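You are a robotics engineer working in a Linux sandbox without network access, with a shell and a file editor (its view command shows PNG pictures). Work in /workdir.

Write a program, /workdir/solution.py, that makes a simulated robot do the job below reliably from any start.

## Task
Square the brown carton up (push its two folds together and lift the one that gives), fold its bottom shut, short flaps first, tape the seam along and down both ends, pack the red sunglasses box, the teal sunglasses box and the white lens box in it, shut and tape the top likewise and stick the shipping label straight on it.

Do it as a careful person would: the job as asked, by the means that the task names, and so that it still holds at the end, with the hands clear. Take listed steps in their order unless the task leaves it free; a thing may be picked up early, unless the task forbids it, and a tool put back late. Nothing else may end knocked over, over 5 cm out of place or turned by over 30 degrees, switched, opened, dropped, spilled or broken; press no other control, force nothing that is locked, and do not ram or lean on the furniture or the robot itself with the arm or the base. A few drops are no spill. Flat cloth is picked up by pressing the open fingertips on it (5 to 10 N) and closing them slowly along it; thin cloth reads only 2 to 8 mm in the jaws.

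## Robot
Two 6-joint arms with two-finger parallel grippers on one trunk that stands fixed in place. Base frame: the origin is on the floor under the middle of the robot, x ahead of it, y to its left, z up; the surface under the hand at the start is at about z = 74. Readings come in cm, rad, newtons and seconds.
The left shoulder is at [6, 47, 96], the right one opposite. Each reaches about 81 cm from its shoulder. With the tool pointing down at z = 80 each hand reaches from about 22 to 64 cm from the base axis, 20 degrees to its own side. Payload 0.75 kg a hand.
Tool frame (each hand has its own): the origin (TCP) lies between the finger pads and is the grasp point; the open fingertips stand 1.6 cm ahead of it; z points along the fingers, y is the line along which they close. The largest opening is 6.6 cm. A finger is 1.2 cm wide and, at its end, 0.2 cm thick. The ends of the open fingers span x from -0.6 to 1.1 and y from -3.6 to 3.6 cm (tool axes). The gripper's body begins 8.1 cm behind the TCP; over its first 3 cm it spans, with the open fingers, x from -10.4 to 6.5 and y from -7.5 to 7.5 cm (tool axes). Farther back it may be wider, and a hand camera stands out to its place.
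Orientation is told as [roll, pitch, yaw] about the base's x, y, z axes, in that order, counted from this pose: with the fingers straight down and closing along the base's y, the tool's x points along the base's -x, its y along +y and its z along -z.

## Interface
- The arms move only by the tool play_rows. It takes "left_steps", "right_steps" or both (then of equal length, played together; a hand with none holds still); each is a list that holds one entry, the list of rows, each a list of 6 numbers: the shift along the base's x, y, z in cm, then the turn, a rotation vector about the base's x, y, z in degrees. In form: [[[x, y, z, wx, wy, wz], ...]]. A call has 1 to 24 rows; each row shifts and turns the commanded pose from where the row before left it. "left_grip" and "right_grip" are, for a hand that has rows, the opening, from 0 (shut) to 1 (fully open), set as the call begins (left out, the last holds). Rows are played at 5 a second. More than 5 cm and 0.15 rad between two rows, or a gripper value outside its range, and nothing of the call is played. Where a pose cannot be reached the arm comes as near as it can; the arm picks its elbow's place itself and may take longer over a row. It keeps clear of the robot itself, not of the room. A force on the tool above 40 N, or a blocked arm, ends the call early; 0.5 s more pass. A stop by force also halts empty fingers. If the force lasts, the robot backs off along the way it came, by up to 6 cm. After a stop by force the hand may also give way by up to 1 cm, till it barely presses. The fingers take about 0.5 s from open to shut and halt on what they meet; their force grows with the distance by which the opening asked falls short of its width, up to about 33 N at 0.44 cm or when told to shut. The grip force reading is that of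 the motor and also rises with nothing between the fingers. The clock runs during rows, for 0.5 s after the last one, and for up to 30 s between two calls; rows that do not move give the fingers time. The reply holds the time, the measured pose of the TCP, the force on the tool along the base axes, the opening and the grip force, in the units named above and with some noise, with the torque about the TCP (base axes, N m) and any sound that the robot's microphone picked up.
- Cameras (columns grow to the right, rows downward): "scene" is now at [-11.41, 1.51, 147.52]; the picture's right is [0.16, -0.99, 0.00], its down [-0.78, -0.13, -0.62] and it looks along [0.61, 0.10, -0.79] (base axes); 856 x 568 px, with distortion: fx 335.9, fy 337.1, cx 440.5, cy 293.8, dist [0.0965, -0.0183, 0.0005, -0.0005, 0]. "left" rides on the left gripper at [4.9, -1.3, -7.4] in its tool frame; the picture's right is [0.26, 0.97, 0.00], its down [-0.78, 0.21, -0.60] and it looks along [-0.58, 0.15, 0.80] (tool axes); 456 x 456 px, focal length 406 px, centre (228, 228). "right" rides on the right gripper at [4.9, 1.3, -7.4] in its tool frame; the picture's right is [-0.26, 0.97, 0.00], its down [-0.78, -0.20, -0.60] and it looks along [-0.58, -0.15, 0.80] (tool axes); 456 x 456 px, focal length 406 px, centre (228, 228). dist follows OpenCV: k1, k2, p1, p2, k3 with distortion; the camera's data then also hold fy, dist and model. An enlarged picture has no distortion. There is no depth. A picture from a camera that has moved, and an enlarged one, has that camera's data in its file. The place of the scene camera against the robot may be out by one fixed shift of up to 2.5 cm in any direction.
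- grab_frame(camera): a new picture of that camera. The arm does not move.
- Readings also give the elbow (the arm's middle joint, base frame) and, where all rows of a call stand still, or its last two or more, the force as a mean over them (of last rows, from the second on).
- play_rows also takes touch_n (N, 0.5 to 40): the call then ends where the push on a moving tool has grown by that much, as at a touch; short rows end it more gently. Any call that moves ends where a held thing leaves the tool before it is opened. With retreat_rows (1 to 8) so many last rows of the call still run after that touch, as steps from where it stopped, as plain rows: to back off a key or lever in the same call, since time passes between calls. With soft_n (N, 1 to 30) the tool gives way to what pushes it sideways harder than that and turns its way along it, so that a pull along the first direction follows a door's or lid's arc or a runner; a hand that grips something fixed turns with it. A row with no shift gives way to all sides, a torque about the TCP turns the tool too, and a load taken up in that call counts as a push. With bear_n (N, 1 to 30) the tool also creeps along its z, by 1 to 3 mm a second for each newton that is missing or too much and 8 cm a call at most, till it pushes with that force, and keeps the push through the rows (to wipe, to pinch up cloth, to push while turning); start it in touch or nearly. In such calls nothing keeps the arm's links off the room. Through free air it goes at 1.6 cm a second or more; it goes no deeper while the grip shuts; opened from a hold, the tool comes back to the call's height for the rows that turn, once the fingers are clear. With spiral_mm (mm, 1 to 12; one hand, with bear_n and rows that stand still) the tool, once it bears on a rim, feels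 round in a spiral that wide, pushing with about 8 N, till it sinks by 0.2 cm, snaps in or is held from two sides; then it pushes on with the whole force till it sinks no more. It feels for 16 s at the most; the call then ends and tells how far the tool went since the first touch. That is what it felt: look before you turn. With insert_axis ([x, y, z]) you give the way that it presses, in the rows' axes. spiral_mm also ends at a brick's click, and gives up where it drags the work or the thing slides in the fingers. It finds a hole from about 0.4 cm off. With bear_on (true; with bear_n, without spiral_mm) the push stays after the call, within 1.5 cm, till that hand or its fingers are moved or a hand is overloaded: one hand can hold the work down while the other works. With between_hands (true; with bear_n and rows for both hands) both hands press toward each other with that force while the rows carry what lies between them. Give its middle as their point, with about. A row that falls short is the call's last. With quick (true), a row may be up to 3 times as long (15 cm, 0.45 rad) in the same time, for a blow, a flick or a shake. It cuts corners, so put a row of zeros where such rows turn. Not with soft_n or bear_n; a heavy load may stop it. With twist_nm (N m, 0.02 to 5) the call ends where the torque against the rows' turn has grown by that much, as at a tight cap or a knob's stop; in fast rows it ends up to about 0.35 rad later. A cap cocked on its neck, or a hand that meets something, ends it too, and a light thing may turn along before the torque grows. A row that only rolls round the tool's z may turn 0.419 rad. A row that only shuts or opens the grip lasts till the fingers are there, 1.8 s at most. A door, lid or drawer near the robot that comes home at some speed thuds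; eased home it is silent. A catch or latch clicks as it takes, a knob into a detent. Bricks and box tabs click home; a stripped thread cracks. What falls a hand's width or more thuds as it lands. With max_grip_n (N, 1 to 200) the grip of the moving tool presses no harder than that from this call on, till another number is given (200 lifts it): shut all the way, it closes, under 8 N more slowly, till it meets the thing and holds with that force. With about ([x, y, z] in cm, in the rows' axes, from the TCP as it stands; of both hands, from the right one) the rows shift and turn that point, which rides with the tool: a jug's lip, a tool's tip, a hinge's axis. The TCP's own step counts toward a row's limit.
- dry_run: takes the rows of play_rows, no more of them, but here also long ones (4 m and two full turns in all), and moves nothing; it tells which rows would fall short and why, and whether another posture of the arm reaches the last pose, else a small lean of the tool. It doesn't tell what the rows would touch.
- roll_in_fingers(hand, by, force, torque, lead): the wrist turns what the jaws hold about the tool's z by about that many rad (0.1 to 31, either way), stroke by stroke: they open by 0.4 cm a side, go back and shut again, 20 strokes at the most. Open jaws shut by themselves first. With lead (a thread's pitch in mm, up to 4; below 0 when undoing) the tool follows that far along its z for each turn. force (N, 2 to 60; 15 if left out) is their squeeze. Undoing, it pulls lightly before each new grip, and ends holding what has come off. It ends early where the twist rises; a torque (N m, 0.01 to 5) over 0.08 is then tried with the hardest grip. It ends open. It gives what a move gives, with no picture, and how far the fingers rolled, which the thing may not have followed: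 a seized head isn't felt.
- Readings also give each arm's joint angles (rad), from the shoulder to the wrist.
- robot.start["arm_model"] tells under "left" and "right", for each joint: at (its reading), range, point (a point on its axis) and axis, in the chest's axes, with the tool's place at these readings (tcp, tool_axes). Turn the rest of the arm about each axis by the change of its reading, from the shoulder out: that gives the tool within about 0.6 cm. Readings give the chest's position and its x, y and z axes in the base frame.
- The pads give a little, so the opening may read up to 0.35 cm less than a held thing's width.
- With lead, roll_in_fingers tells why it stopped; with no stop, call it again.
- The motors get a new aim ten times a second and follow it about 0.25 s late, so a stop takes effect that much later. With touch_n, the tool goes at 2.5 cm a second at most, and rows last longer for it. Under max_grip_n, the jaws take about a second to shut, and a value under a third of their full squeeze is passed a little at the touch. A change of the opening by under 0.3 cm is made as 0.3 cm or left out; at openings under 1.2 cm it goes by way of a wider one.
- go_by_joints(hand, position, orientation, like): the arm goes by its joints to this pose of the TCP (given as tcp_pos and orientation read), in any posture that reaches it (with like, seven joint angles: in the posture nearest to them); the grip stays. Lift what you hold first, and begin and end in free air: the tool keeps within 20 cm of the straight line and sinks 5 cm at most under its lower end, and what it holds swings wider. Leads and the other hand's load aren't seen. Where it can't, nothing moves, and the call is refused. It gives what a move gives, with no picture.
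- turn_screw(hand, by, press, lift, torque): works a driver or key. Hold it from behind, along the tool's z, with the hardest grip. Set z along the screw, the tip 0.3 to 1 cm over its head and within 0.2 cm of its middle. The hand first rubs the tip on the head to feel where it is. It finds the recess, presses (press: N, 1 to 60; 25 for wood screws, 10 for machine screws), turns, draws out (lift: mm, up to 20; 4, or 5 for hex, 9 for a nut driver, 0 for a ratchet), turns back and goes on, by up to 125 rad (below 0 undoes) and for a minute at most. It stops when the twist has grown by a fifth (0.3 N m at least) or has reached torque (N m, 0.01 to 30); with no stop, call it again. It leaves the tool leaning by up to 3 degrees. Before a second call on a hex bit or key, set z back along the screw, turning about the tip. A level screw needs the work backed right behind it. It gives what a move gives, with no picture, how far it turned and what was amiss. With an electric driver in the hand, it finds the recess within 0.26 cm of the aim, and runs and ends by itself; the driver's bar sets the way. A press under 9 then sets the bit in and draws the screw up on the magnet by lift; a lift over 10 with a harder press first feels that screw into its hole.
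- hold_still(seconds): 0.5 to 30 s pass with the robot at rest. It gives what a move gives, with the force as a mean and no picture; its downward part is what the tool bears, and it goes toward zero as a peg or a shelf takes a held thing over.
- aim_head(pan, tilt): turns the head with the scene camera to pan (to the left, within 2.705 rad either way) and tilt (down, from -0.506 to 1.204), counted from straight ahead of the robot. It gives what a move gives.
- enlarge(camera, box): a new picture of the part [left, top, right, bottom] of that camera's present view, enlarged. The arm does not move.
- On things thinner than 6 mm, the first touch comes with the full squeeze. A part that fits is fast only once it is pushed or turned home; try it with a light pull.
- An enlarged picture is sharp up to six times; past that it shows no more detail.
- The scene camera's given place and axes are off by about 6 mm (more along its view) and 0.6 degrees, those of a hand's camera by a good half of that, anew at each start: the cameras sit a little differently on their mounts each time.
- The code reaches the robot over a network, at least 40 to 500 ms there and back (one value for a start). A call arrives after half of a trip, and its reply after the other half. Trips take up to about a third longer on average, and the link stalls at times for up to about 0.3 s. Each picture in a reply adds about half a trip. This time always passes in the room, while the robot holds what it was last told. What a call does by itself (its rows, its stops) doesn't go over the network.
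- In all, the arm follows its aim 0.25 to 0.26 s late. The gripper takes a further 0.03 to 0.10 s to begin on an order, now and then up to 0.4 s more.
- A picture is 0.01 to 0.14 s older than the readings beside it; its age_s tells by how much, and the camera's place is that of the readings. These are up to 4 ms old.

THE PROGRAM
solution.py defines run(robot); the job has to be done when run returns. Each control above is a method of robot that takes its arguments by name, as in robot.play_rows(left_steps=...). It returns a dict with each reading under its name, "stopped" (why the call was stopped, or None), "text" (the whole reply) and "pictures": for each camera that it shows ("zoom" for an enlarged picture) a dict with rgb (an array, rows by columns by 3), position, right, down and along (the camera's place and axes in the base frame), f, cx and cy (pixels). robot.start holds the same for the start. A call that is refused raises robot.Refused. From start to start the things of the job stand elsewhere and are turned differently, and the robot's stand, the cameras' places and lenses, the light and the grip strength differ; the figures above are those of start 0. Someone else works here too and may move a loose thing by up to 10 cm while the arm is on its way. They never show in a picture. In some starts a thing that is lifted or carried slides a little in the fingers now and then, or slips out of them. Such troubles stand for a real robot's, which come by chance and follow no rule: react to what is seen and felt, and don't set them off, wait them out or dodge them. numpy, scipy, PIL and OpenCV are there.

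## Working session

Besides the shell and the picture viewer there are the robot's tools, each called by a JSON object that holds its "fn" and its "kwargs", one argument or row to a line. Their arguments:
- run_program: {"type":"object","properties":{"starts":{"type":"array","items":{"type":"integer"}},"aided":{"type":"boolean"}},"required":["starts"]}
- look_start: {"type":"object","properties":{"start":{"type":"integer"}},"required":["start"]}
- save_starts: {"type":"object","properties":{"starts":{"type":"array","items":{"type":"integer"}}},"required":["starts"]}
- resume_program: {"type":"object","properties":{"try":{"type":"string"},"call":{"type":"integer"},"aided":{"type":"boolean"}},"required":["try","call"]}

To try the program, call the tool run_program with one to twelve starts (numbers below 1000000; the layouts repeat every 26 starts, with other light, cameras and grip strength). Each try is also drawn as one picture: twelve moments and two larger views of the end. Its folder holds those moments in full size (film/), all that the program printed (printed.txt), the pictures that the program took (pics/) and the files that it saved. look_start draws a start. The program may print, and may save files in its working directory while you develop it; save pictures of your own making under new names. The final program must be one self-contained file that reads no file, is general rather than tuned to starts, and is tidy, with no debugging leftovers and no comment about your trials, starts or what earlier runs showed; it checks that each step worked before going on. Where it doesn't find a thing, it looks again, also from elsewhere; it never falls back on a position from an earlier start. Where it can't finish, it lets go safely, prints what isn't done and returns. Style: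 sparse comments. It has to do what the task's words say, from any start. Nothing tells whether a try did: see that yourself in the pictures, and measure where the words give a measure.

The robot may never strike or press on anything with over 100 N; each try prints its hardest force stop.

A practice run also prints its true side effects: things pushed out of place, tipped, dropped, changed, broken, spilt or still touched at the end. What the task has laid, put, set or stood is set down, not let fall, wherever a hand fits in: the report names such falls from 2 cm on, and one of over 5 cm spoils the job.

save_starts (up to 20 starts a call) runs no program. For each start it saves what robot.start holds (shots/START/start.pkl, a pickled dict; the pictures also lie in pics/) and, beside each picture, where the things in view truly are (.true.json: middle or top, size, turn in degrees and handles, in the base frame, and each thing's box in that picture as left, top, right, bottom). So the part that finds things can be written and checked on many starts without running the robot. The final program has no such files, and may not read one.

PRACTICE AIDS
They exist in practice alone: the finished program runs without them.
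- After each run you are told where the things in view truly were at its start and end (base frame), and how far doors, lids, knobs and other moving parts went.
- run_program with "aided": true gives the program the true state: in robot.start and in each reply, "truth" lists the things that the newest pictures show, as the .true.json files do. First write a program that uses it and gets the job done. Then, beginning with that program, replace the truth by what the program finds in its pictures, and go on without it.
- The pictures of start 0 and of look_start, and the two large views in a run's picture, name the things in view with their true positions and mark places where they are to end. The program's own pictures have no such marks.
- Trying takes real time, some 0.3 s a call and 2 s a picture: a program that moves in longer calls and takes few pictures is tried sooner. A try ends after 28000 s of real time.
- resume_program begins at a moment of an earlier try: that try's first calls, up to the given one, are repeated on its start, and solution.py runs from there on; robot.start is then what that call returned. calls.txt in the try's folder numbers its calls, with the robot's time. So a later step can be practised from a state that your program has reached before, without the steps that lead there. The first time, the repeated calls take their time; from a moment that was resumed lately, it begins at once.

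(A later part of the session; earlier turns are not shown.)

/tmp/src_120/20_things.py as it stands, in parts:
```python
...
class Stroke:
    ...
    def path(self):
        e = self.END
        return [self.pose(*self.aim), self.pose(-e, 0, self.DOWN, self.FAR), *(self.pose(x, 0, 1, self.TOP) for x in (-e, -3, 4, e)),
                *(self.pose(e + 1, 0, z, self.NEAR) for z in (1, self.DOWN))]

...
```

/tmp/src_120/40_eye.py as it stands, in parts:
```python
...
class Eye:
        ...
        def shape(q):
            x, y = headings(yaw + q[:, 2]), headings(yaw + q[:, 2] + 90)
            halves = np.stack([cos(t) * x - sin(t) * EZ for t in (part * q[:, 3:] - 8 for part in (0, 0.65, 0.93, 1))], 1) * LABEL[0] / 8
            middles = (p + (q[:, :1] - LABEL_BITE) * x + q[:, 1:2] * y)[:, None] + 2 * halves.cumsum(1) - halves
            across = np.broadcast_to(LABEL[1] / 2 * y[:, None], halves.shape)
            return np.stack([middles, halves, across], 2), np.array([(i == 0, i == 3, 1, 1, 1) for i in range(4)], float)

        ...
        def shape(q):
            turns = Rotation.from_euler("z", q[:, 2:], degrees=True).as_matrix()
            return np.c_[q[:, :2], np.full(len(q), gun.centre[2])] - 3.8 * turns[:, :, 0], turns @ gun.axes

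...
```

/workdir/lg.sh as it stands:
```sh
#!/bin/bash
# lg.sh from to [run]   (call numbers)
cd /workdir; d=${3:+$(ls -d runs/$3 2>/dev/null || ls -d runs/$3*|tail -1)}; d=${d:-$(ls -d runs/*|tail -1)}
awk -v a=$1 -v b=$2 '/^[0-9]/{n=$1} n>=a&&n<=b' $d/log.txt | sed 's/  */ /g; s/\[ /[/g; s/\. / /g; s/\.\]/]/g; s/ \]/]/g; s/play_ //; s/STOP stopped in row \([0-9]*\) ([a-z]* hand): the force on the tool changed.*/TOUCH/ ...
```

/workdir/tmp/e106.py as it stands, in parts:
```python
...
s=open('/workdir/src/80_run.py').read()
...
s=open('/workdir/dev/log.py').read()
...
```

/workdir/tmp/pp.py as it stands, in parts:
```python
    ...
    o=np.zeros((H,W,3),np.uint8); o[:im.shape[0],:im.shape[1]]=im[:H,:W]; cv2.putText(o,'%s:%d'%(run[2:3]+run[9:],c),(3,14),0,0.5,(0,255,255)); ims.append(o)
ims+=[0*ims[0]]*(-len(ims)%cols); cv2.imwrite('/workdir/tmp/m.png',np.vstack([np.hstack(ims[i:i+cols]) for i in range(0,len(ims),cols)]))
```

```bash
cd /workdir && cat > tmp/pn.py <<'E'
"""pn.py cols width run kind:from:to ... -> montage of pictures by their file number"""
import sys,glob,os,cv2,numpy as np
cols,W=int(sys.argv[1]),int(sys.argv[2]); ims=[]
for a in sys.argv[3:]:
    run,kind,lo,hi=a.split(':'); run=run[:3]+'_start'+run[4:]
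    n=lambda f:int(os.path.basename(f).split('_')[0])
    for f in sorted(glob.glob('/workdir/runs/%s/pics/*%s.png'%(run,kind)),key=n):
        if int(lo)<=n(f)<=int(hi):
            im=cv2.imread(f); H=W*3//4; s=min(W/im.shape[1],H/im.shape[0]); im=cv2.resize(im,None,fx=s,fy=s,interpolation=cv2.INTER_AREA)
            o=np.zeros((H,W,3),np.uint8); o[:im.shape[0],:im.shape[1]]=im[:H,:W]; cv2.putText(o,run[9:]+' '+os.path.basename(f)[:-4],(3,14),0,0.5,(0,255,255)); ims.append(o)
print(len(ims)); ims+=[0*ims[0]]*(-len(ims)%cols); cv2.imwrite('/workdir/tmp/'+os.environ.get('O','m')+'.png',np.vstack([np.hstack(ims[i:i+cols]) for i in range(0,len(ims),cols)]))
E
ls runs/120_start117/pics | grep png | sort -n | tail -22 | tr '\n' ' '; ls runs/120_start108/pics | grep right.png | sort -n | tr '\n' ' '; sed -n '/def leaflet/,/def [a-z]/p;/def tape_on_top/,/def label_/p' src/40_eye.py | head -120
```

```text
1205_zoom.png 1206_zoom.png 1211_right.png 1215_zoom.png 1216_scene.png 1217_zoom.png 1220_zoom.png 1221_scene.png 1224_scene.png 1225_zoom.png 1228_left.png 1240_scene.png 1271_zoom.png 1272_scene.png 1273_scene.png 1278_zoom.png 1279_zoom.png 1285_zoom.png 1310_zoom.png 1311_scene.png 1312_zoom.png 1315_zoom.png 000_right.png 669_right.png 689_right.png 839_right.png 974_right.png 1117_right.png 1256_right.png 1399_right.png 1881_right.png     def leaflet(self):
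        """The leaflet's middle along the table, and the width that covers it with room for doubt."""
        view, ys = self.scene(), np.arange(self.edge - 105, self.edge - 15, 0.5)
        face = np.array([[(self.near + 45 + 0.36 * z, y, TABLE + z) for z in range(2, 13)] for y in ys])
        pale = ndimage.uniform_filter1d((view.at(view.colour("pale"), face) > 0.5).mean(1), 84, mode="constant")
        return (ys[int(np.argmax(pale))], 48) if pale.max() > 0.3 else (self.edge - 60, 68)

    def spots(self, view, likeness, z, size, avoid=(), within=None):
    def tape_on_top(view, points, across):
        orange = view.colour("orange")
        return np.mean([view.at(orange, np.array(points) + d * across) for d in np.linspace(-1.2, 1.2, 5)], axis=0) > 0.4

    def taped_over(self, K):
        return self.tape_on_top(self.zoom(K.top, 20), [K.top + x * K.a for x in range(-11, 12, 2)], K.axes[:, 1]).sum() > 6

    @staticmethod
    def tape_on_wall(view, points, across):
        """Whether each of the points is yellower than the card beside it, which may be in deep shade."""
        log = np.log(blur(view.rgb, 0.7) + 4)
        on, beside = (np.mean([view.at(log[..., 1] - log[..., 2], np.array(points) + d * across) for d in ds], axis=0)
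                      for ds in ((-1, 0, 1), (-5.5, -4.5, 4.5, 5.5)))
        return on - beside > 0.15
```

```bash
cd /workdir && python3 tmp/pn.py 4 400 120.117::1224:1315 && O=n python3 tmp/pn.py 4 380 120.108:right:600:1900 && python3 - <<'E'
import subprocess,shutil
shutil.copy('/workdir/tmp/m.png','/workdir/tmp/m1.png')
E
python3 tmp/pp.py 4 380 120.108:614 120.108:635 120.108:781 120.108:914 120.108:1055 120.108:1192 120.108:1334 120.108:613
```

```text
14
8
```

View /workdir/tmp/m1.png

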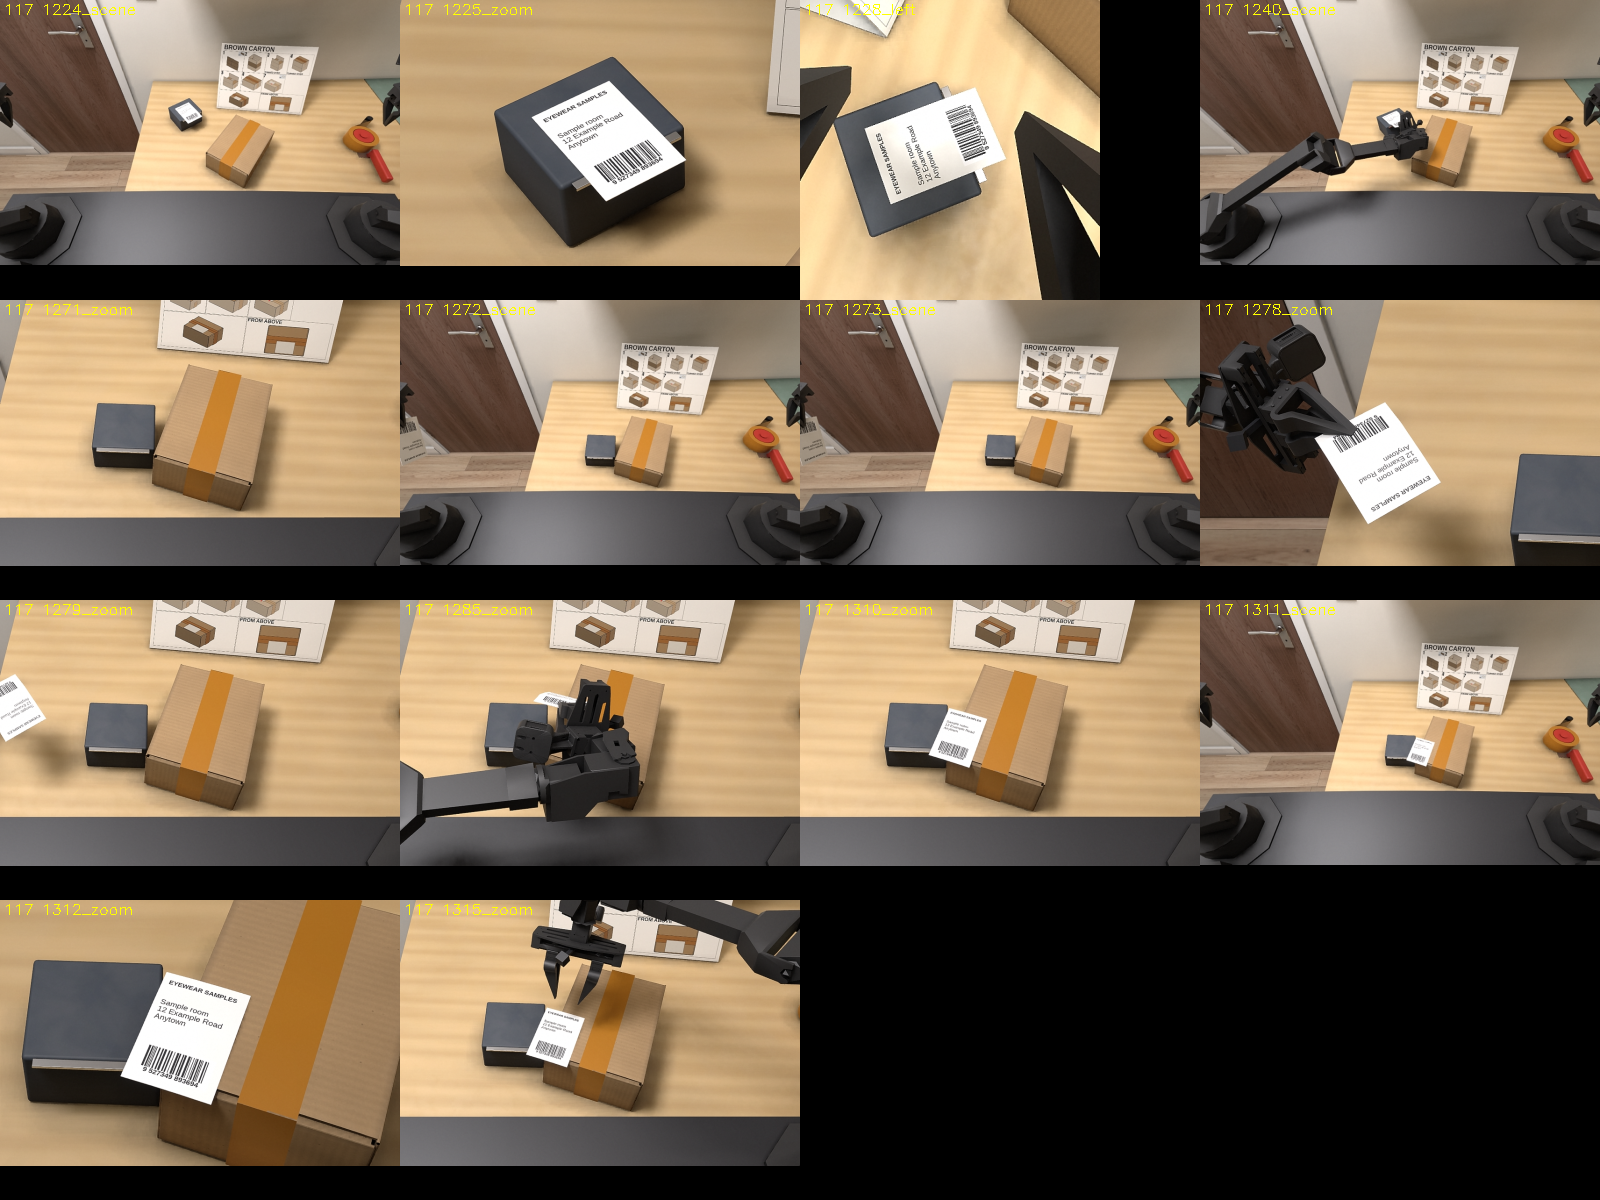

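View /workdir/tmp/n.png

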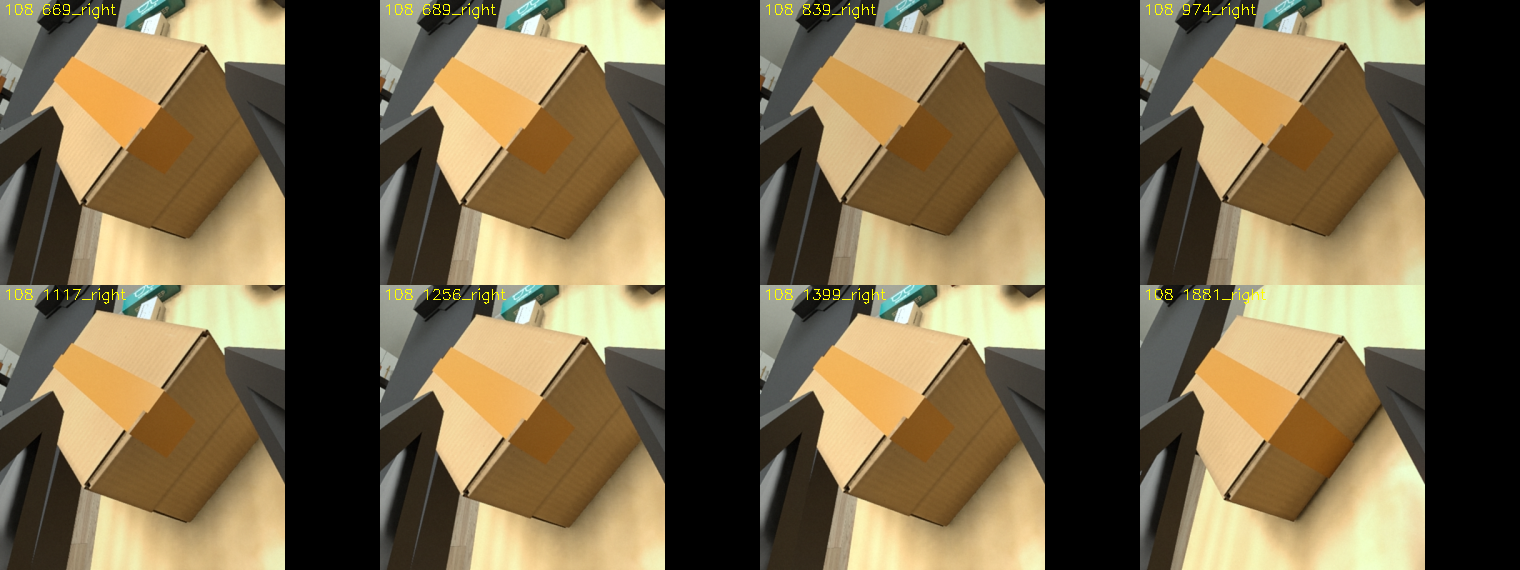

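View /workdir/tmp/m.png

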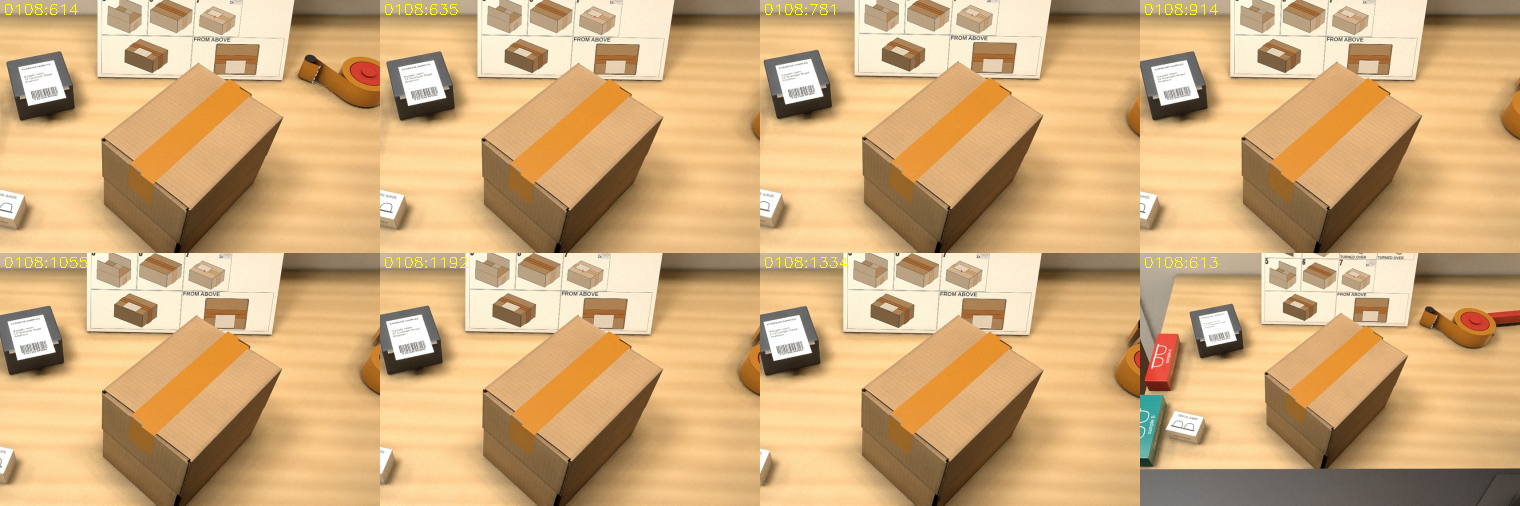

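```bash
cd /workdir && python3 - <<'E'
import cv2,numpy as np,glob
d='runs/120_start117/'
a=cv2.imread(d+'pics/1240_scene.png')[190:370,330:570]; b=cv2.imread(d+'pics/1224_scene.png')[190:370,330:570]
c=cv2.imread(d+'pics/1228_left.png')
cv2.imwrite('tmp/m.png',np.hstack([cv2.resize(x,(608,456),interpolation=cv2.INTER_CUBIC) for x in (b,a)]+[c]))
print(sorted(glob.glob(d+'film/*')))
E
for d in runs/11{0,3,4}_start*; do n=$(grep "MARK stick" $d/notes.txt | head -1 | awk '{print $3}'); [ -n "$n" ] && (echo -n "$d "; W=150 ./lg.sh $n $((n+30)) $(basename $d) | grep -A2 "left_grip: 0.0" | head -3 | sed 's/.*F\[/F[/' | tr '\n' ' '; echo); done; cat dev/log.py | head -60; sed -n '/def sheet/,/def label_held/p' src/40_eye.py
```

```text
['runs/120_start117/film/00_0s.png', 'runs/120_start117/film/01_152s.png', 'runs/120_start117/film/02_235s.png', 'runs/120_start117/film/03_364s.png', 'runs/120_start117/film/04_688s.png', 'runs/120_start117/film/05_931s.png', 'runs/120_start117/film/06_1242s.png', 'runs/120_start117/film/07_1485s.png', 'runs/120_start117/film/08_1892s.png', 'runs/120_start117/film/09_2217s.png', 'runs/120_start117/film/10_2294s.png', 'runs/120_start117/film/11_2405s.png']
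runs/110_start72 F[-9 6 10] g0.1  F[3 -3 -3] g0.0  F[2 -2 -2] g0.0  
runs/110_start74 F[-10 3 8] g0.2  F[3 -2 -2] g0.0  F[1 -3 -2] g0.0  
runs/110_start75 
runs/110_start76 F[-10 7 14] g0.1  F[6 -4 -2] g0.0  F[1 -4 -2] g0.0  
runs/110_start79 F[-10 4 12] g0.1  F[3 -2 -4] g0.0  F[2 -2 -3] g0.0  
runs/110_start80 F[-10 6 11] g0.0  F[3 -5 -2] g0.0  F[3 -5 -2] g0.0  
runs/110_start81 F[-10 5 13] g0.1  F[2 -1 -3] g0.0  F[1 -2 -3] g0.0  
runs/110_start83 F[-16 5 11] g0.2  F[2 -2 -2] g0.0  F[2 -2 -2] g0.0  
runs/113_start84 F[-14 4 14] g0.2  F[2 -1 -3] g0.0  F[1 -3 -3] g0.0  
runs/113_start85 F[-8 4 11] g0.0  F[2 -2 -2] g0.0  F[3 -2 -2] g0.0  
runs/113_start87 F[-13 6 14] g0.1  F[5 -3 -2] g0.0  F[2 -2 -2] g0.0  
runs/113_start88 F[-9 6 10] g0.0  F[4 -3 -3] g0.0  F[3 -3 -1] g0.0  
runs/113_start89 F[-4 4 4] g0.0  F[3 -3 -3] g0.0  F[3 -3 -2] g0.0  
runs/113_start91 F[-1 4 7] g0.0  F[1 -2 -1] g0.0  F[-1 1 -1] g0.0  
runs/113_start92 F[-2 0 7] g0.1  F[3 -1 -2] g0.0  F[3 -2 -2] g0.0  
runs/113_start93 F[-13 3 12] g0.1  F[1 -2 -3] g0.0  F[2 -1 -3] g0.0  
runs/113_start95 F[-11 3 11] g0.1  F[3 -3 -2] g0.0  F[2 -2 -3] g0.0  
runs/114_start100 F[-10 5 12] g0.2  F[2 -2 -2] g0.0  F[2 -2 -2] g0.0  
runs/114_start101 
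runs/114_start102 F[-10 7 11] g0.2  F[4 -2 -2] g0.0  F[2 -2 -3] g0.0  
runs/114_start105 F[-10 5 13] g0.1  F[1 -2 -3] g0.0  F[3 -2 -3] g0.0  
runs/114_start106 F[-7 6 11] g0.0  F[5 -4 -2] g0.0  F[3 -4 -2] g0.0  
runs/114_start107 F[-11 6 14] g0.1  F[2 -2 -3] g0.0  F[2 -2 -2] g0.0  
runs/114_start96 F[-7 1 9] g0.3  F[2 -2 -2] g0.0  F[2 -2 -2] g0.0  
runs/114_start97 F[-7 2 8] g0.2  F[2 -2 -3] g0.0  F[2 -3 -2] g0.0  
runs/114_start98 F[-12 5 13] g0.0  F[2 -3 -3] g0.0  F[3 -2 -3] g0.0  
runs/114_start99 F[-13 8 12] g0.1  F[3 -3 -2] g0.0  F[2 -3 -2] g0.0  


np.set_printoptions(suppress=True, precision=2, linewidth=200, legacy="1.25")
TRUTH, NOTES = {}, open("notes.txt", "w")


def note(*a):
    print("  ", *a, file=NOTES, flush=True)


class Logged:
    """Writes every call to log.txt."""
    def __init__(self, robot):
        self.r, self.start, self.Refused, self.n, self.f, self.rig = robot, robot.start, robot.Refused, 0, open("log.txt", "w"), None

    def __getattr__(self, name):
        def call(**kw):
            s = getattr(self.r, name)(**kw)
            self.n += 1
            if "truth" in s:
                TRUTH.update({t["name"].replace("brown carton ", ""): dict(t, n=self.n) for t in s["truth"]})
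            line = "%d %s %s" % (self.n, name[:5], {k: (round(v, 2) if isinstance(v, float) else v) for k, v in kw.items() if "steps" not in k and k not in ("position", "orientation", "like", "box")} or "")
            for side in SIDES:
                if side + "_steps" in kw or kw.get("hand") == side or name == "hold_still":
                    R = Rotation.from_euler("xyz", s[side + "_orientation"]).as_matrix() @ DOWN
                    d = np.sum(kw.get(side + "_steps", [[[0] * 6]])[0], 0)
                    line += " %s d%s tip%s F%s g%.1f" % (side[0].upper(), np.round(d[:3], 1), np.round(vec(*s[side + "_tcp_pos"]) + 1.6 * R[:, 2], 1), np.round(s[side + "_wrist_force"]), s[side + "_finger_gap"])
            self.f.write(line + (" STOP " + str(s["stopped"]) if s.get("stopped") else "") + " " + str(s.get("sound", "") or "") + "\n")
            if "out of reach" in s.get("text", ""):
                self.f.write("   TEXT " + " ".join(l for l in s["text"].splitlines() if "reach" in l)[:600] + str([np.degrees(s[k + "_joint angles"]).round() for k in SIDES]) + "\n")
            self.f.flush()
            return s
        return call


def mark(j, tag):
    """A point to resume from."""
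    import pickle
    if not isinstance(j.rig.robot, Logged):
        return
    def flat(o):
        return ("obj", type(o).__name__, {k: v for k, v in o.__dict__.items() if k != "rgb"}) if isinstance(o, (Item, Carton, View)) else {k: flat(v) for k, v in o.items()} if isinstance(o, dict) else type(o)(map(flat, o)) if type(o) in (tuple, list) else o
    n = j.rig.robot.n + globals().get("BASE", 0)
    keep = {"job": flat({k: v for k, v in j.__dict__.items() if k not in ("rig", "eye")}), "order": j.rig.order, "offsets": j.rig.offsets, "lost": j.rig.lost, "load": j.rig.load, "n": n,
            "eye": flat({k: v for k, v in j.eye.__dict__.items() if k in ("correction", "near", "edge", "sightings", "touches")})}
    if keep["eye"].get("frame"): keep["eye"]["frame"] = dict(keep["eye"]["frame"], rgb=np.zeros((568, 856, 3), np.uint8)[:0])
    pickle.dump(keep, open("mark_%d.pkl" % n, "wb"))
    note("MARK", tag, n, "t=%.0f" % j.rig.state["clock"])
    j.rig.robot.f.write("MARK %s\n" % tag)


def resumed(robot):
    import pickle, base64
    global BASE
    def back(o):
        if isinstance(o, tuple) and len(o) == 3 and isinstance(o[0], str) and o[0] == "obj":
            x = object.__new__(globals()[o[1]]); x.__dict__.update(o[2]); return x
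        return {k: back(v) for k, v in o.items()} if isinstance(o, dict) else type(o)(map(back, o)) if type(o) in (tuple, list) else o
    keep = pickle.loads(base64.b64decode(STATE))
    j = Job(Logged(robot))
    def sheet(self, view, p, yaw):
        view = self.closer(view, p, 11)
        match = Match(view, p, "white", 0.25, self.arms(view) & (view.origin[0] < 0))
        q, score, share = match.search(lambda q: box_panels(q, LABEL, p[2]), (p[0], p[1], yaw), (1.5, 1.5, 25), 1200)
        label = Item(q, q[2], LABEL)
        label.centre[2] = p[2]
        note("sheet", q, score, share)
        return label if share > 0.55 and score > 20 else None

    def label_held(self, yaw):
```

View /workdir/tmp/m.png

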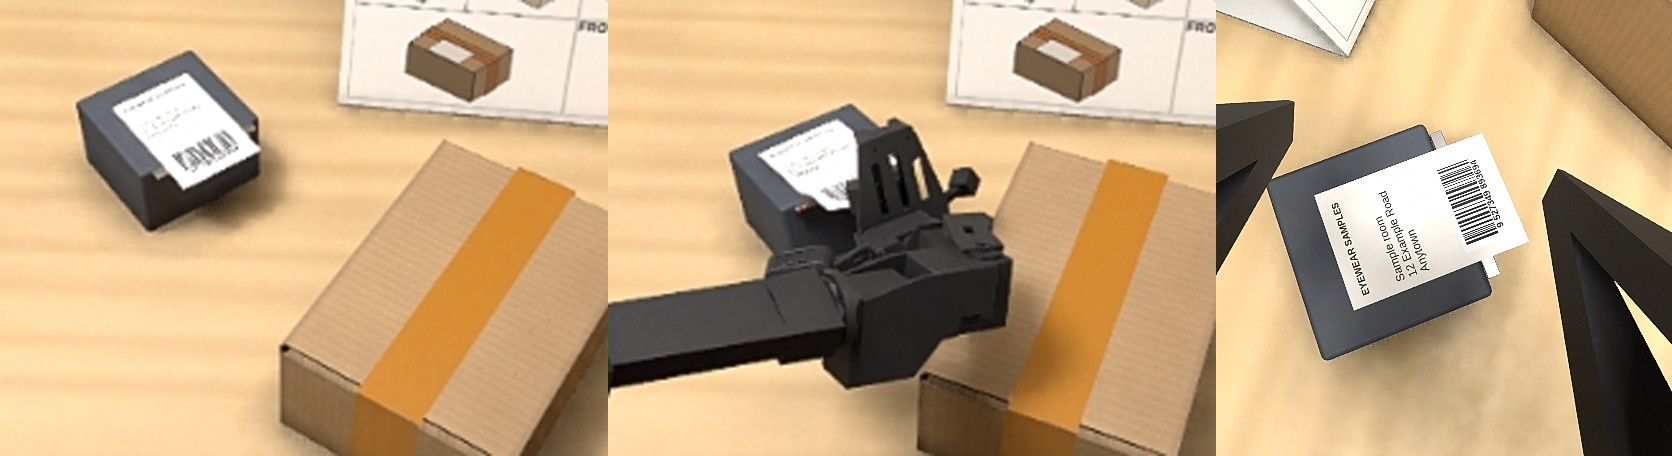

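```bash
cd /workdir && for r in 114_start100 114_start99 113_start91 113_start84 114_start96; do n=$(grep "MARK stick" runs/$r/notes.txt | head -1 | awk '{print $3}'); W=150 ./lg.sh $n $((n+30)) $r | grep -B5 -A2 "left_grip: 0.0" | head -8; echo; done; cat > tmp/q.sh <<'E'
a=""
for r in 114_start100 114_start99 113_start91 113_start84 114_start96 114_start98; do n=$(grep "MARK stick" runs/$r/notes.txt | head -1 | awk '{print $3}'); c=$(W=150 ./lg.sh $n $((n+30)) $r | grep "left_grip: 0.0" | head -1 | awk '{print $1}'); a="$a $r:$c"; done
python3 tmp/pp.py 3 500 $a; cp tmp/m.png tmp/n.png
E
bash tmp/q.sh
```

```text
1040 L d[-1.8 -1 0.8] tip[49.7 21.4 89.3] F[2 -2 -1] g3.5 
1041 L d[-1.8 -5.3 -1.6] tip[48.3 15.9 89.6] F[0 -0 1] g3.5 
1042 L d[1 0.2 -8] tip[49 16.3 81.3] F[-2 2 1] g3.5 
1043 L d[0.4 -0.3 0.6] tip[49.4 16 81.5] F[-1 2 1] g3.5 
1044 L d[3.8 1.3 -0] tip[53.2 17.3 81.8] F[-2 2 2] g3.5 
1045 {left_grip: 0.0, max_grip_n: 200} L d[0 -0 -0] tip[53.3 17.2 82.1] F[-10 5 12] g0.2 
1046 L d[-4.2 -0.9 2.4] tip[49.2 16.3 82.5] F[2 -2 -2] g0.0 
1047 L d[-3.8 -1.2 7] tip[45.6 14.9 89.7] F[2 -2 -2] g0.0 

1201 go_by {hand: left} L d[0 0 0] tip[54.2 16.3 86.4] F[3 -3 -2] g3.5 
1202 L d[1 0.2 -7.8] tip[54.9 16.4 80.3] F[-2 2 3] g3.5 
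1203 L d[0.5 -0.2 0.8] tip[55.4 16.3 80.7] F[-2 2 1] g3.5 
1204 L d[4 0.2 -0] tip[59.5 16.6 81.3] F[-4 3 2] g3.5 
1205 L d[-0.1 -0.2 -0.2] tip[59.6 16.5 81.1] F[-3 3 2] g3.5 
1206 {left_grip: 0.0, max_grip_n: 200} L d[0 0 -0] tip[59.7 16.4 81.6] F[-13 8 12] g0.1 
1207 L d[-4.4 0.1 2.3] tip[55.2 16.6 81.5] F[3 -3 -2] g0.0 
1208 L d[-4 -0.3 6.9] tip[51.3 16 88.6] F[2 -3 -2] g0.0 

1053 L d[-1.5 -5.2 -0.8] tip[50.3 4 88.9] F[0 -1 1] g3.5 
1054 L d[0.9 0.6 -7.9] tip[51 4.2 81.6] F[-2 4 2] g3.5 
1055 L d[0.1 0.2 -0.1] tip[51 4.1 81.6] F[-1 -1 3] g3.5 
1056 L d[3.2 2.4 0] tip[54.2 7 80.4] F[1 -1 1] g3.5 
1057 L d[0.1 -0.2 1.1] tip[54.2 7.1 80.2] F[1 -1 -2] g3.5 
1058 {left_grip: 0.0, max_grip_n: 200} L d[0 -0 -0] tip[54.7 7.2 82.3] F[-1 4 7] g0.0 
1059 L d[-3.4 -2.4 1.9] tip[50.7 4.9 81.8] F[1 -2 -1] g0.0 
1060 L d[-3.3 -2.4 6.8] tip[47.6 2.4 87.9] F[-1 1 -1] g0.0 

1039 go_by {hand: left} L d[0 0 0] tip[46.4 53.5 142.5] F[0 1 1] g3.5 
1040 L d[2 -22.2 -52.4] tip[47.7 30.5 89.5] F[1 -1 2] g3.5 
1041 L d[1 -0.1 -8] tip[48.3 30.6 81.1] F[-1 1 3] g3.5 
1042 L d[0.5 -0.2 0.4] tip[48.7 30.5 81] F[-0 -1 0] g3.5 
1043 L d[3.9 -0.8 -0] tip[52.8 29.6 81.5] F[-1 1 2] g3.5 
1044 {left_grip: 0.0, max_grip_n: 200} L d[0 -0 -0] tip[53 29.6 81.8] F[-14 4 14] g0.2 
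1045 L d[-4.4 0.9 2.6] tip[48.5 30.6 82.9] F[2 -1 -3] g0.0 
1046 L d[-4 0.6 7] tip[44.9 31 90.3] F[1 -3 -3] g0.0 

1187 L d[0.4 -8.1 -0] tip[51.1 28.8 89.9] F[1 -1 2] g3.5 
1188 L d[0.8 0.5 -8.1] tip[51.6 29.5 81.6] F[-2 1 1] g3.5 
1189 L d[0.3 -0.5 0.4] tip[52.1 29.1 81.9] F[-2 3 2] g3.5 
1190 L d[3.2 2.5 0] tip[55 31.3 81.6] F[-2 2 2] g3.5 
1191 L d[0 0.2 0.4] tip[55.1 31.4 81.6] F[1 -0 0] g3.5 
1192 {left_grip: 0.0, max_grip_n: 200} L d[0 -0 -0] tip[55.2 31.5 82.1] F[-7 1 9] g0.3 
1193 L d[-3.4 -2.2 2.3] tip[51.9 29.5 82.9] F[2 -2 -2] g0.0 
1194 L d[-3.2 -2.4 7.1] tip[48.9 27.1 90.2] F[2 -2 -2] g0.0 
```

View /workdir/tmp/n.png

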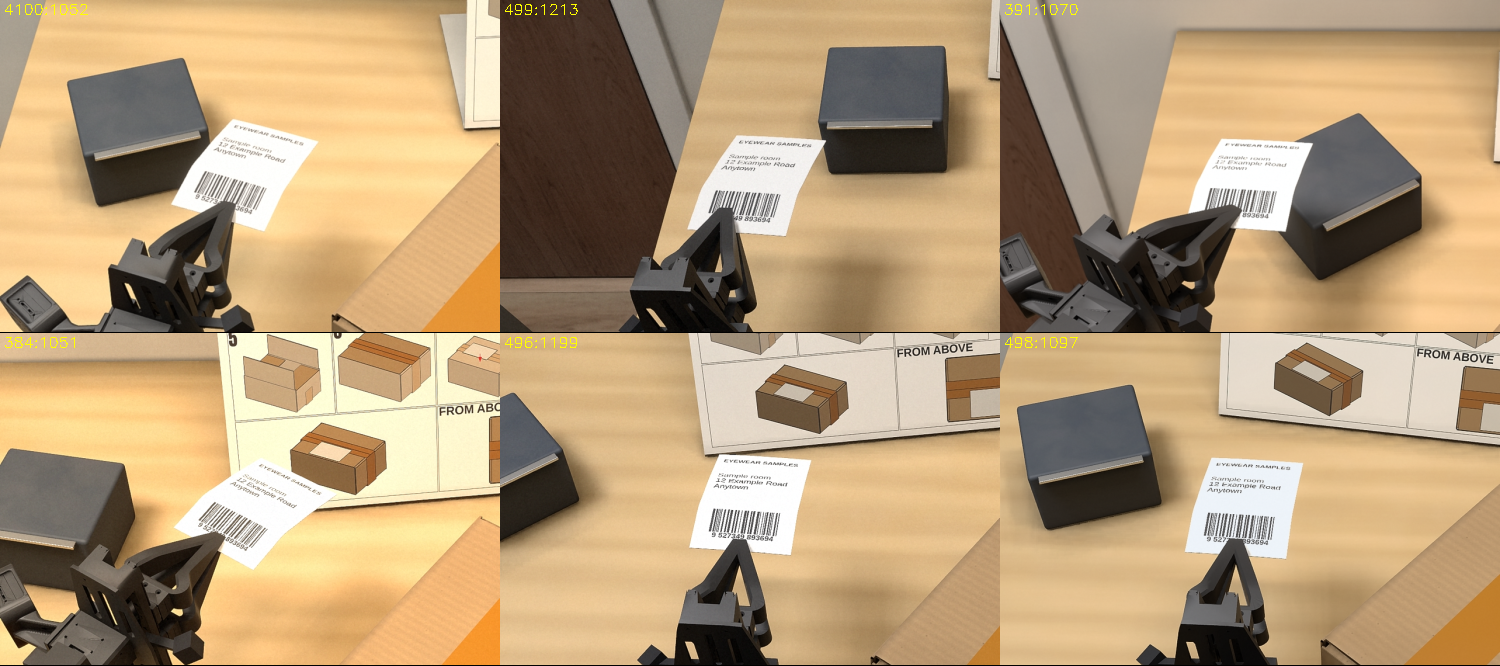

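```bash
cd /workdir && sed -n '/def label_held/,/def label_on_feeder/p' src/40_eye.py | head -50; grep -h -i "held\|in hand" runs/11[034]_start*/notes.txt | grep -i "label" | head -40; cat tmp/off.py | head -70; grep -n "def tip" -A4 src/10_core.py | head -12
```

```text
    def label_held(self, yaw):
        """Of a label that droops from the left hand: how far it is shifted along and across, and turned, from the usual hold."""
        p = self.rig.tip("left")

        def shape(q):
            x, y = headings(yaw + q[:, 2]), headings(yaw + q[:, 2] + 90)
            halves = np.stack([cos(t) * x - sin(t) * EZ for t in (part * q[:, 3:] - 8 for part in (0, 0.65, 0.93, 1))], 1) * LABEL[0] / 8
            middles = (p + (q[:, :1] - LABEL_BITE) * x + q[:, 1:2] * y)[:, None] + 2 * halves.cumsum(1) - halves
            across = np.broadcast_to(LABEL[1] / 2 * y[:, None], halves.shape)
            return np.stack([middles, halves, across], 2), np.array([(i == 0, i == 3, 1, 1, 1) for i in range(4)], float)

        view = self.zoom(p + 4 * heading(yaw), 13)
        q, score, share = Match(view, p, "white", 0.25, self.arms(view)).search(shape, (0, 0, 0, 23), (0.8, 0.8, 25, 3), 1500)
        note("in hand", q, score, share)
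        return q[:3] if share > 0.55 and share * score > 8.8 else None

    def label_on_feeder(self, view):
import sys, glob, pickle, json, time, types
exec("".join(open(f).read() for f in sorted(glob.glob('/workdir/src/[1-8]*.py'))))
np.set_printoptions(suppress=True,precision=1,linewidth=200,legacy="1.25")
sys.path.insert(0,'/workdir/tmp'); from fake import Fake
N=[]
def note(*a): N.append(a)
def mark(*a): pass
class Planned(Exception): pass
Eye.show=lambda *a,**k:None
def job(near=22,edge=40,k=1):
    j=Job(Fake(types.SimpleNamespace(**globals()),k)); j.near,j.edge=near,edge; j.leaflet=(edge-60,66)
    def stop(*a,**k): raise Planned()
    j.approach=stop; return j
def room(f,*a):
    N.clear()
    try: f(*a)
    except Planned: pass
    except NoWay: return N[-1][1] if N and N[-1][0]=='pair' else -9
    return N[-1][1] if N[-1][0]=='pair' else N[-1][2]
def back(o):
    if isinstance(o, tuple) and len(o) == 3 and isinstance(o[0], str) and o[0] == "obj":
        x = object.__new__(globals()[o[1]]); x.__dict__.update(o[2]); return x
    return {k: back(v) for k, v in o.items()} if isinstance(o, dict) else type(o)(map(back, o)) if type(o) in (tuple, list) else o
def from_mark(run,n):
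    keep=pickle.load(open((glob.glob('/workdir/runs/%s/mark_%d.pkl'%(run,n)) or glob.glob('/workdir/runs/%s*/mark_%d.pkl'%(run,n)))[0],'rb')); j=job(); j.__dict__.update(back(keep['job'])); j.eye.__dict__.update(back(keep['eye'])); j.leaflet=keep['job'].get('leaflet',(j.edge-60,66)); return j
def put(j,side,q):
    f=j.rig.robot; f.put(side,*reached(side,vec(*q)),vec(*q)); j.rig.state=f.st; j.rig.order[side]=j.rig.reading(side)
def shot(run,call,j,scale=0.5):
    import os,re
    d=sorted(glob.glob('/workdir/runs/%s'%run) or glob.glob('/workdir/runs/%s*'%run))[-1]
    z=sorted(glob.glob(d+'/pics/*zoom.png'),key=lambda f:int(os.path.basename(f).split('_')[0]))
    calls=[int(l.split()[0]) for l in open(d+'/log.txt') if re.match(r'\d+ enlar',l)]
    m=dict(zip(calls[::-1],z[::-1])); f=m[min(c for c in m if c>=call)]
    p=json.load(open(f[:-4]+'.json')); p['rgb']=cv2.imread(f)[:,:,::-1].copy(); return View(p,j.eye.correction,scale)
def draw(view,panels,col=(0,255,0)):
    im=view.rgb.astype(np.uint8).copy()
    for m,u,v in panels: cv2.polylines(im,[view.project(np.array([m+u+v,m+u-v,m-u-v,m-u+v])).round().astype(np.int32)],True,col,1)
    return im
def handshot(run,call,j,hand='left'):
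    import os,re
    d=sorted(glob.glob('/workdir/runs/%s'%run) or glob.glob('/workdir/runs/%s*'%run))[-1]
    z=sorted(glob.glob(d+'/pics/*%s.png'%hand),key=lambda f:int(os.path.basename(f).split('_')[0]))
    calls=[int(l.split()[0]) for l in open(d+'/log.txt') if re.match(r"\d+ grab_ \{'camera': '%s"%hand,l)]
    m=dict(zip(calls[::-1],z[::-1])); f=m[min(c for c in m if c>=call)]
    p=json.load(open(f[:-4]+'.json')); p['rgb']=cv2.imread(f)[:,:,::-1].copy(); return p
def marks(run,tag):
    return [int(l.split()[2]) for l in open(glob.glob('/workdir/runs/%s'%run)[0]+'/notes.txt') if l.split()[:2]==['MARK',tag]]
108:def tip(p, R):
109-    """The pose that puts the fingertips at p."""
110-    return p - 1.6 * R[:, 2], R
111-
112-
--
273:    def tip(self, side):
274-        p, R = self.pose(side)
275-        return p + 1.6 * R[:, 2]
276-
277-    def force(self, side):
```

```bash
cd /workdir && sed -n '/def gun(/,/def gun_held/p' src/40_eye.py; sed -n '/def colour/,/^class Match/p' src/30_sight.py; cat tmp/t17.py | head -30; ls dev
```

```text
    def gun(self, view, K, matches, seeds):
        """The best fit of the tape gun, however it lies, after its score. The matches keep what the views have shown."""
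        best = 0, None
        for p in self.spots(view, view.colour("orange") * ~self.behind(view, K), TABLE + 4, 9)[:3] + seeds:
            close = self.closer(view, p, 28)
            match = SkinMatch(close, p, self.behind(close, K), [m for m in matches if norm(m.view.origin - close.origin) > 1])
            fits = [self.fit_gun(match, p, rest) for rest in GUN_RESTS]
            score, share, gun = max(fits, key=lambda f: f[0])
            note("gun", gun.centre, round(gun.yaw, 1), gun.roll, gun.rise, [(round(f[0]), round(f[1], 2)) for f in fits])
            error = self.hub_error(close, gun)
            gun.centre += error * (norm(error) < 1.5)
            if min(score, 140 * share) > best[0]:
                best, matches[:] = (min(score, 140 * share), gun), match.earlier + [match]
            if best[0] > GUN_SURE:
                break
        return best

    def gun_held(self, hold):
    def colour(self, name):
        """How much each pixel looks like the named colour, from 0 to 1. The table's wood sets the scale."""
        r, g, b = np.log(blur(self.rgb, 0.7) + 4).transpose(2, 0, 1)
        x, y = r - g, g - b
        wooden = ramp(x, -0.05, 0.03) * ramp(x, 0.55, 0.45) * ramp(y, 0.12, 0.2) * ramp(y, 0.75, 0.6)
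        light = g - percentile(g, wooden > 0.9, 80)
        table = (wooden > 0.9) & (r < np.log(252)) & (light > -0.4)
        if name == "brown":
            hue = blur(x / np.maximum(x + y, 0.1), 1.5)
            card = wooden * np.maximum(ramp(hue - percentile(hue, table, 25), 0.005, 0.04), ramp(light, -0.3, -0.9))
            return np.maximum(card, 0.7 * self.colour("orange"))
        if name == "white":
            warmth = max(0.2, percentile(x + y, table, 60))
            return ramp((warmth - x - y) / min(warmth, 0.5), 0.66, 0.84) * ramp(x, -0.25, -0.12) * ramp(light, -0.3, -0.05)
        if name == "pale":
            return ramp((x + y) / max(0.2, percentile(x + y, table, 60)), 0.55, 0.35) * ramp(light, -0.1, 0.1)
        if name == "reddish":
            return ramp(x - np.maximum(y, 0), 0, 0.2) * ramp(x, 0.4, 0.6)
        return {"red": ramp(x - np.maximum(y, 0), 0.25, 0.45), "teal": ramp(x, -0.1, -0.3) * ramp(y, -0.3, -0.2),
                "orange": ramp(y, 0.62, 0.85) * ramp(x - y, 0.1, -0.1),
                "black": ramp(light, -0.5, -0.9) * ramp(np.abs(x) + np.abs(y), 0.75, 0.55)}[name]

    def edges(self, length):
        """For twelve directions, how sharp an edge of this length runs through each pixel."""
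        log = np.log(self.rgb + 12)
        layers = blur(np.dstack([log.mean(2), 0.7 * (log[..., 0] - log[..., 2])]), 0.9)
        gx, gy = (cv2.Sobel(layers, cv2.CV_32F, k, 1 - k, scale=1 / 8) for k in (1, 0))
        n = int(length / 2) + 1
        v, u = np.mgrid[-n:n + 1, -n:n + 1]
        steep = []
        for t in range(0, 180, 15):
            line = np.exp(-((u * cos(t) + v * sin(t)) / (0.7 * n)) ** 2 - ((v * cos(t) - u * sin(t)) / 0.7) ** 2)
            across = (gy * cos(t) - gx * sin(t)).astype(np.float32)
            steep.append(np.abs(cv2.filter2D(across, -1, line / line.sum())).max(2))
        most = np.max(steep, 0) + 1e-6
        return [ramp(g - blur(g, 4), 0.002, 0.016) * ramp(g / most, 0.55, 0.85) for g in steep]


def headings(deg):
    return np.stack([cos(deg), sin(deg), 0 * deg], -1)


def carton_panels(q, height, based, sealed):
    """The carton as rectangles (middle and two half sides) for rows q of x, y, yaw, corner and four flap angles.

    It lies on a long wall if height is None. A rectangle's four edges and its colour get weights; shared edges count once."""
    a, corner, K = headings(q[:, 2]), q[:, 3:4], Carton
    up = headings(q[:, 2] - 90) if height is None else np.tile(EZ, (len(q), 1))
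    b = cos(corner) * a + sin(corner) * np.cross(up, a)
    middle = np.c_[q[:, :2], np.full(len(q), height or TABLE + K.BOARD)] + (height is None) * K.WIDE * b
    panels, weights = [], []
    for i, (kind, k) in enumerate(FLAPS):
        short = kind == "short"
        u = k * np.cross(up, b) if short else -k * np.cross(up, a)
        wall, half = middle + k * (K.LONG * a if short else K.WIDE * b) - 0.2 * u, (K.WIDE * b if short else K.LONG * a)
        high, t = K.WALL - short * K.BOARD, q[:, 4 + i:5 + i]
        d = sin(t) * u + cos(t) * up
        panels.append((wall, half, high * up))
        weights.append((short, short, 0.7, 0 if sealed else 0.7, 1))
        if not sealed:
            panels.append((wall + (high + 0.2 * sin(t)) * up + K.FLAP / 2 * d, half, K.FLAP / 2 * d))
            weights.append((0.7, 0.7, 0, 1.3, 1))
        if not based:
            panels.append((wall - (high + K.FLAP / 2) * up, half, K.FLAP / 2 * up))
            weights.append((short, short, 1, 0, 1))
    if sealed:
        panels.append((middle + (K.WALL + 0.3) * up, (K.LONG + 0.2) * a, (K.WIDE + 0.2) * b))
        weights.append((1.3, 1.3, 1.3, 1.3, 1))
    if based:
        panels.append((middle - (K.WALL + 0.2) * up, K.LONG * a, K.WIDE * b))
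        weights.append((0, 0, 0, 0, 1))
    return np.transpose(panels, (2, 0, 1, 3)), np.array(weights, float)


def box_panels(q, size, floor, sides=1):
    """A box or, with no height, a sheet, for rows q of x, y and yaw."""
    middle = np.c_[q[:, :2], np.full(len(q), floor + size[2] / 2)]
    x, y, z = headings(q[:, 2]) * size[0] / 2, headings(q[:, 2] + 90) * size[1] / 2, np.tile(EZ * size[2] / 2, (len(q), 1))
    panels = [(middle + z, x, y)] + [(middle + k * out, along, z) for out, along in ((x, y), (y, x)) for k in (-1, 1) if size[2]]
    weights = [(1, 1, 1, 1, 1)] + [(0.5, 0.5, 0.7, 0, sides)] * (len(panels) - 1)
    return np.transpose(panels, (2, 0, 1, 3)), np.array(weights, float)


class Match:
exec(open('/workdir/tmp/off.py').read())
import os,re
def pics(run,cam):
    d='/workdir/runs/'+run
    z=sorted(glob.glob(d+'/pics/*%s.png'%cam),key=lambda f:int(os.path.basename(f).split('_')[0]))
    calls=[int(l.split()[0]) for l in open(d+'/log.txt') if re.match(r"\d+ grab_ \{'camera': '%s"%cam,l)]
    return dict(zip(calls[::-1],z[::-1]))
def load(f):
    p=json.load(open(f[:-4]+'.json')); p['rgb']=cv2.imread(f)[:,:,::-1].copy(); return p
if __name__=='__main__':
  for run in sorted(os.path.basename(d) for d in glob.glob('/workdir/runs/11[34]_*')):
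    m=pics(run,'scene')
    for tag in ('prepare','stick'):
        ms=marks(run,tag)
        if not ms: continue
        j=from_mark(run,ms[0]); 
        lab=from_mark(run,marks(run,'prepare')[-1]).label
        c=lab.centre if lab else vec(64.2,28.1,81.5)
        view=View(load(m[min(k for k in m if k>ms[0])]),j.eye.correction)
        dark, front = blur(view.colour("black"), 1), np.array([(-3.5, y, -z) for y in (-2, 0, 2) for z in (4, 5, 6)])
        sp=j.eye.spots(view,view.colour('white'),LABEL_HEIGHT,8)
        print(run,tag,c[:2],round(j.near),[(p[:2].tolist(),round(float(view.at(dark,p+front).mean()),2),'*' if norm(p-c)<4 else '') for p in sp])
d1.py
d2.py
drop.py
gun.py
lab.py
lab2.py
lab3.py
lab4.py
last2.py
log.py
main.py
slide.py
t1.py
t10.py
t11.py
t12.py
t13.py
t14.py
t2.py
t3.py
t4.py
t5.py
t6.py
t7.py
t8.py
t9.py
truth.py
x.py
y.py
```

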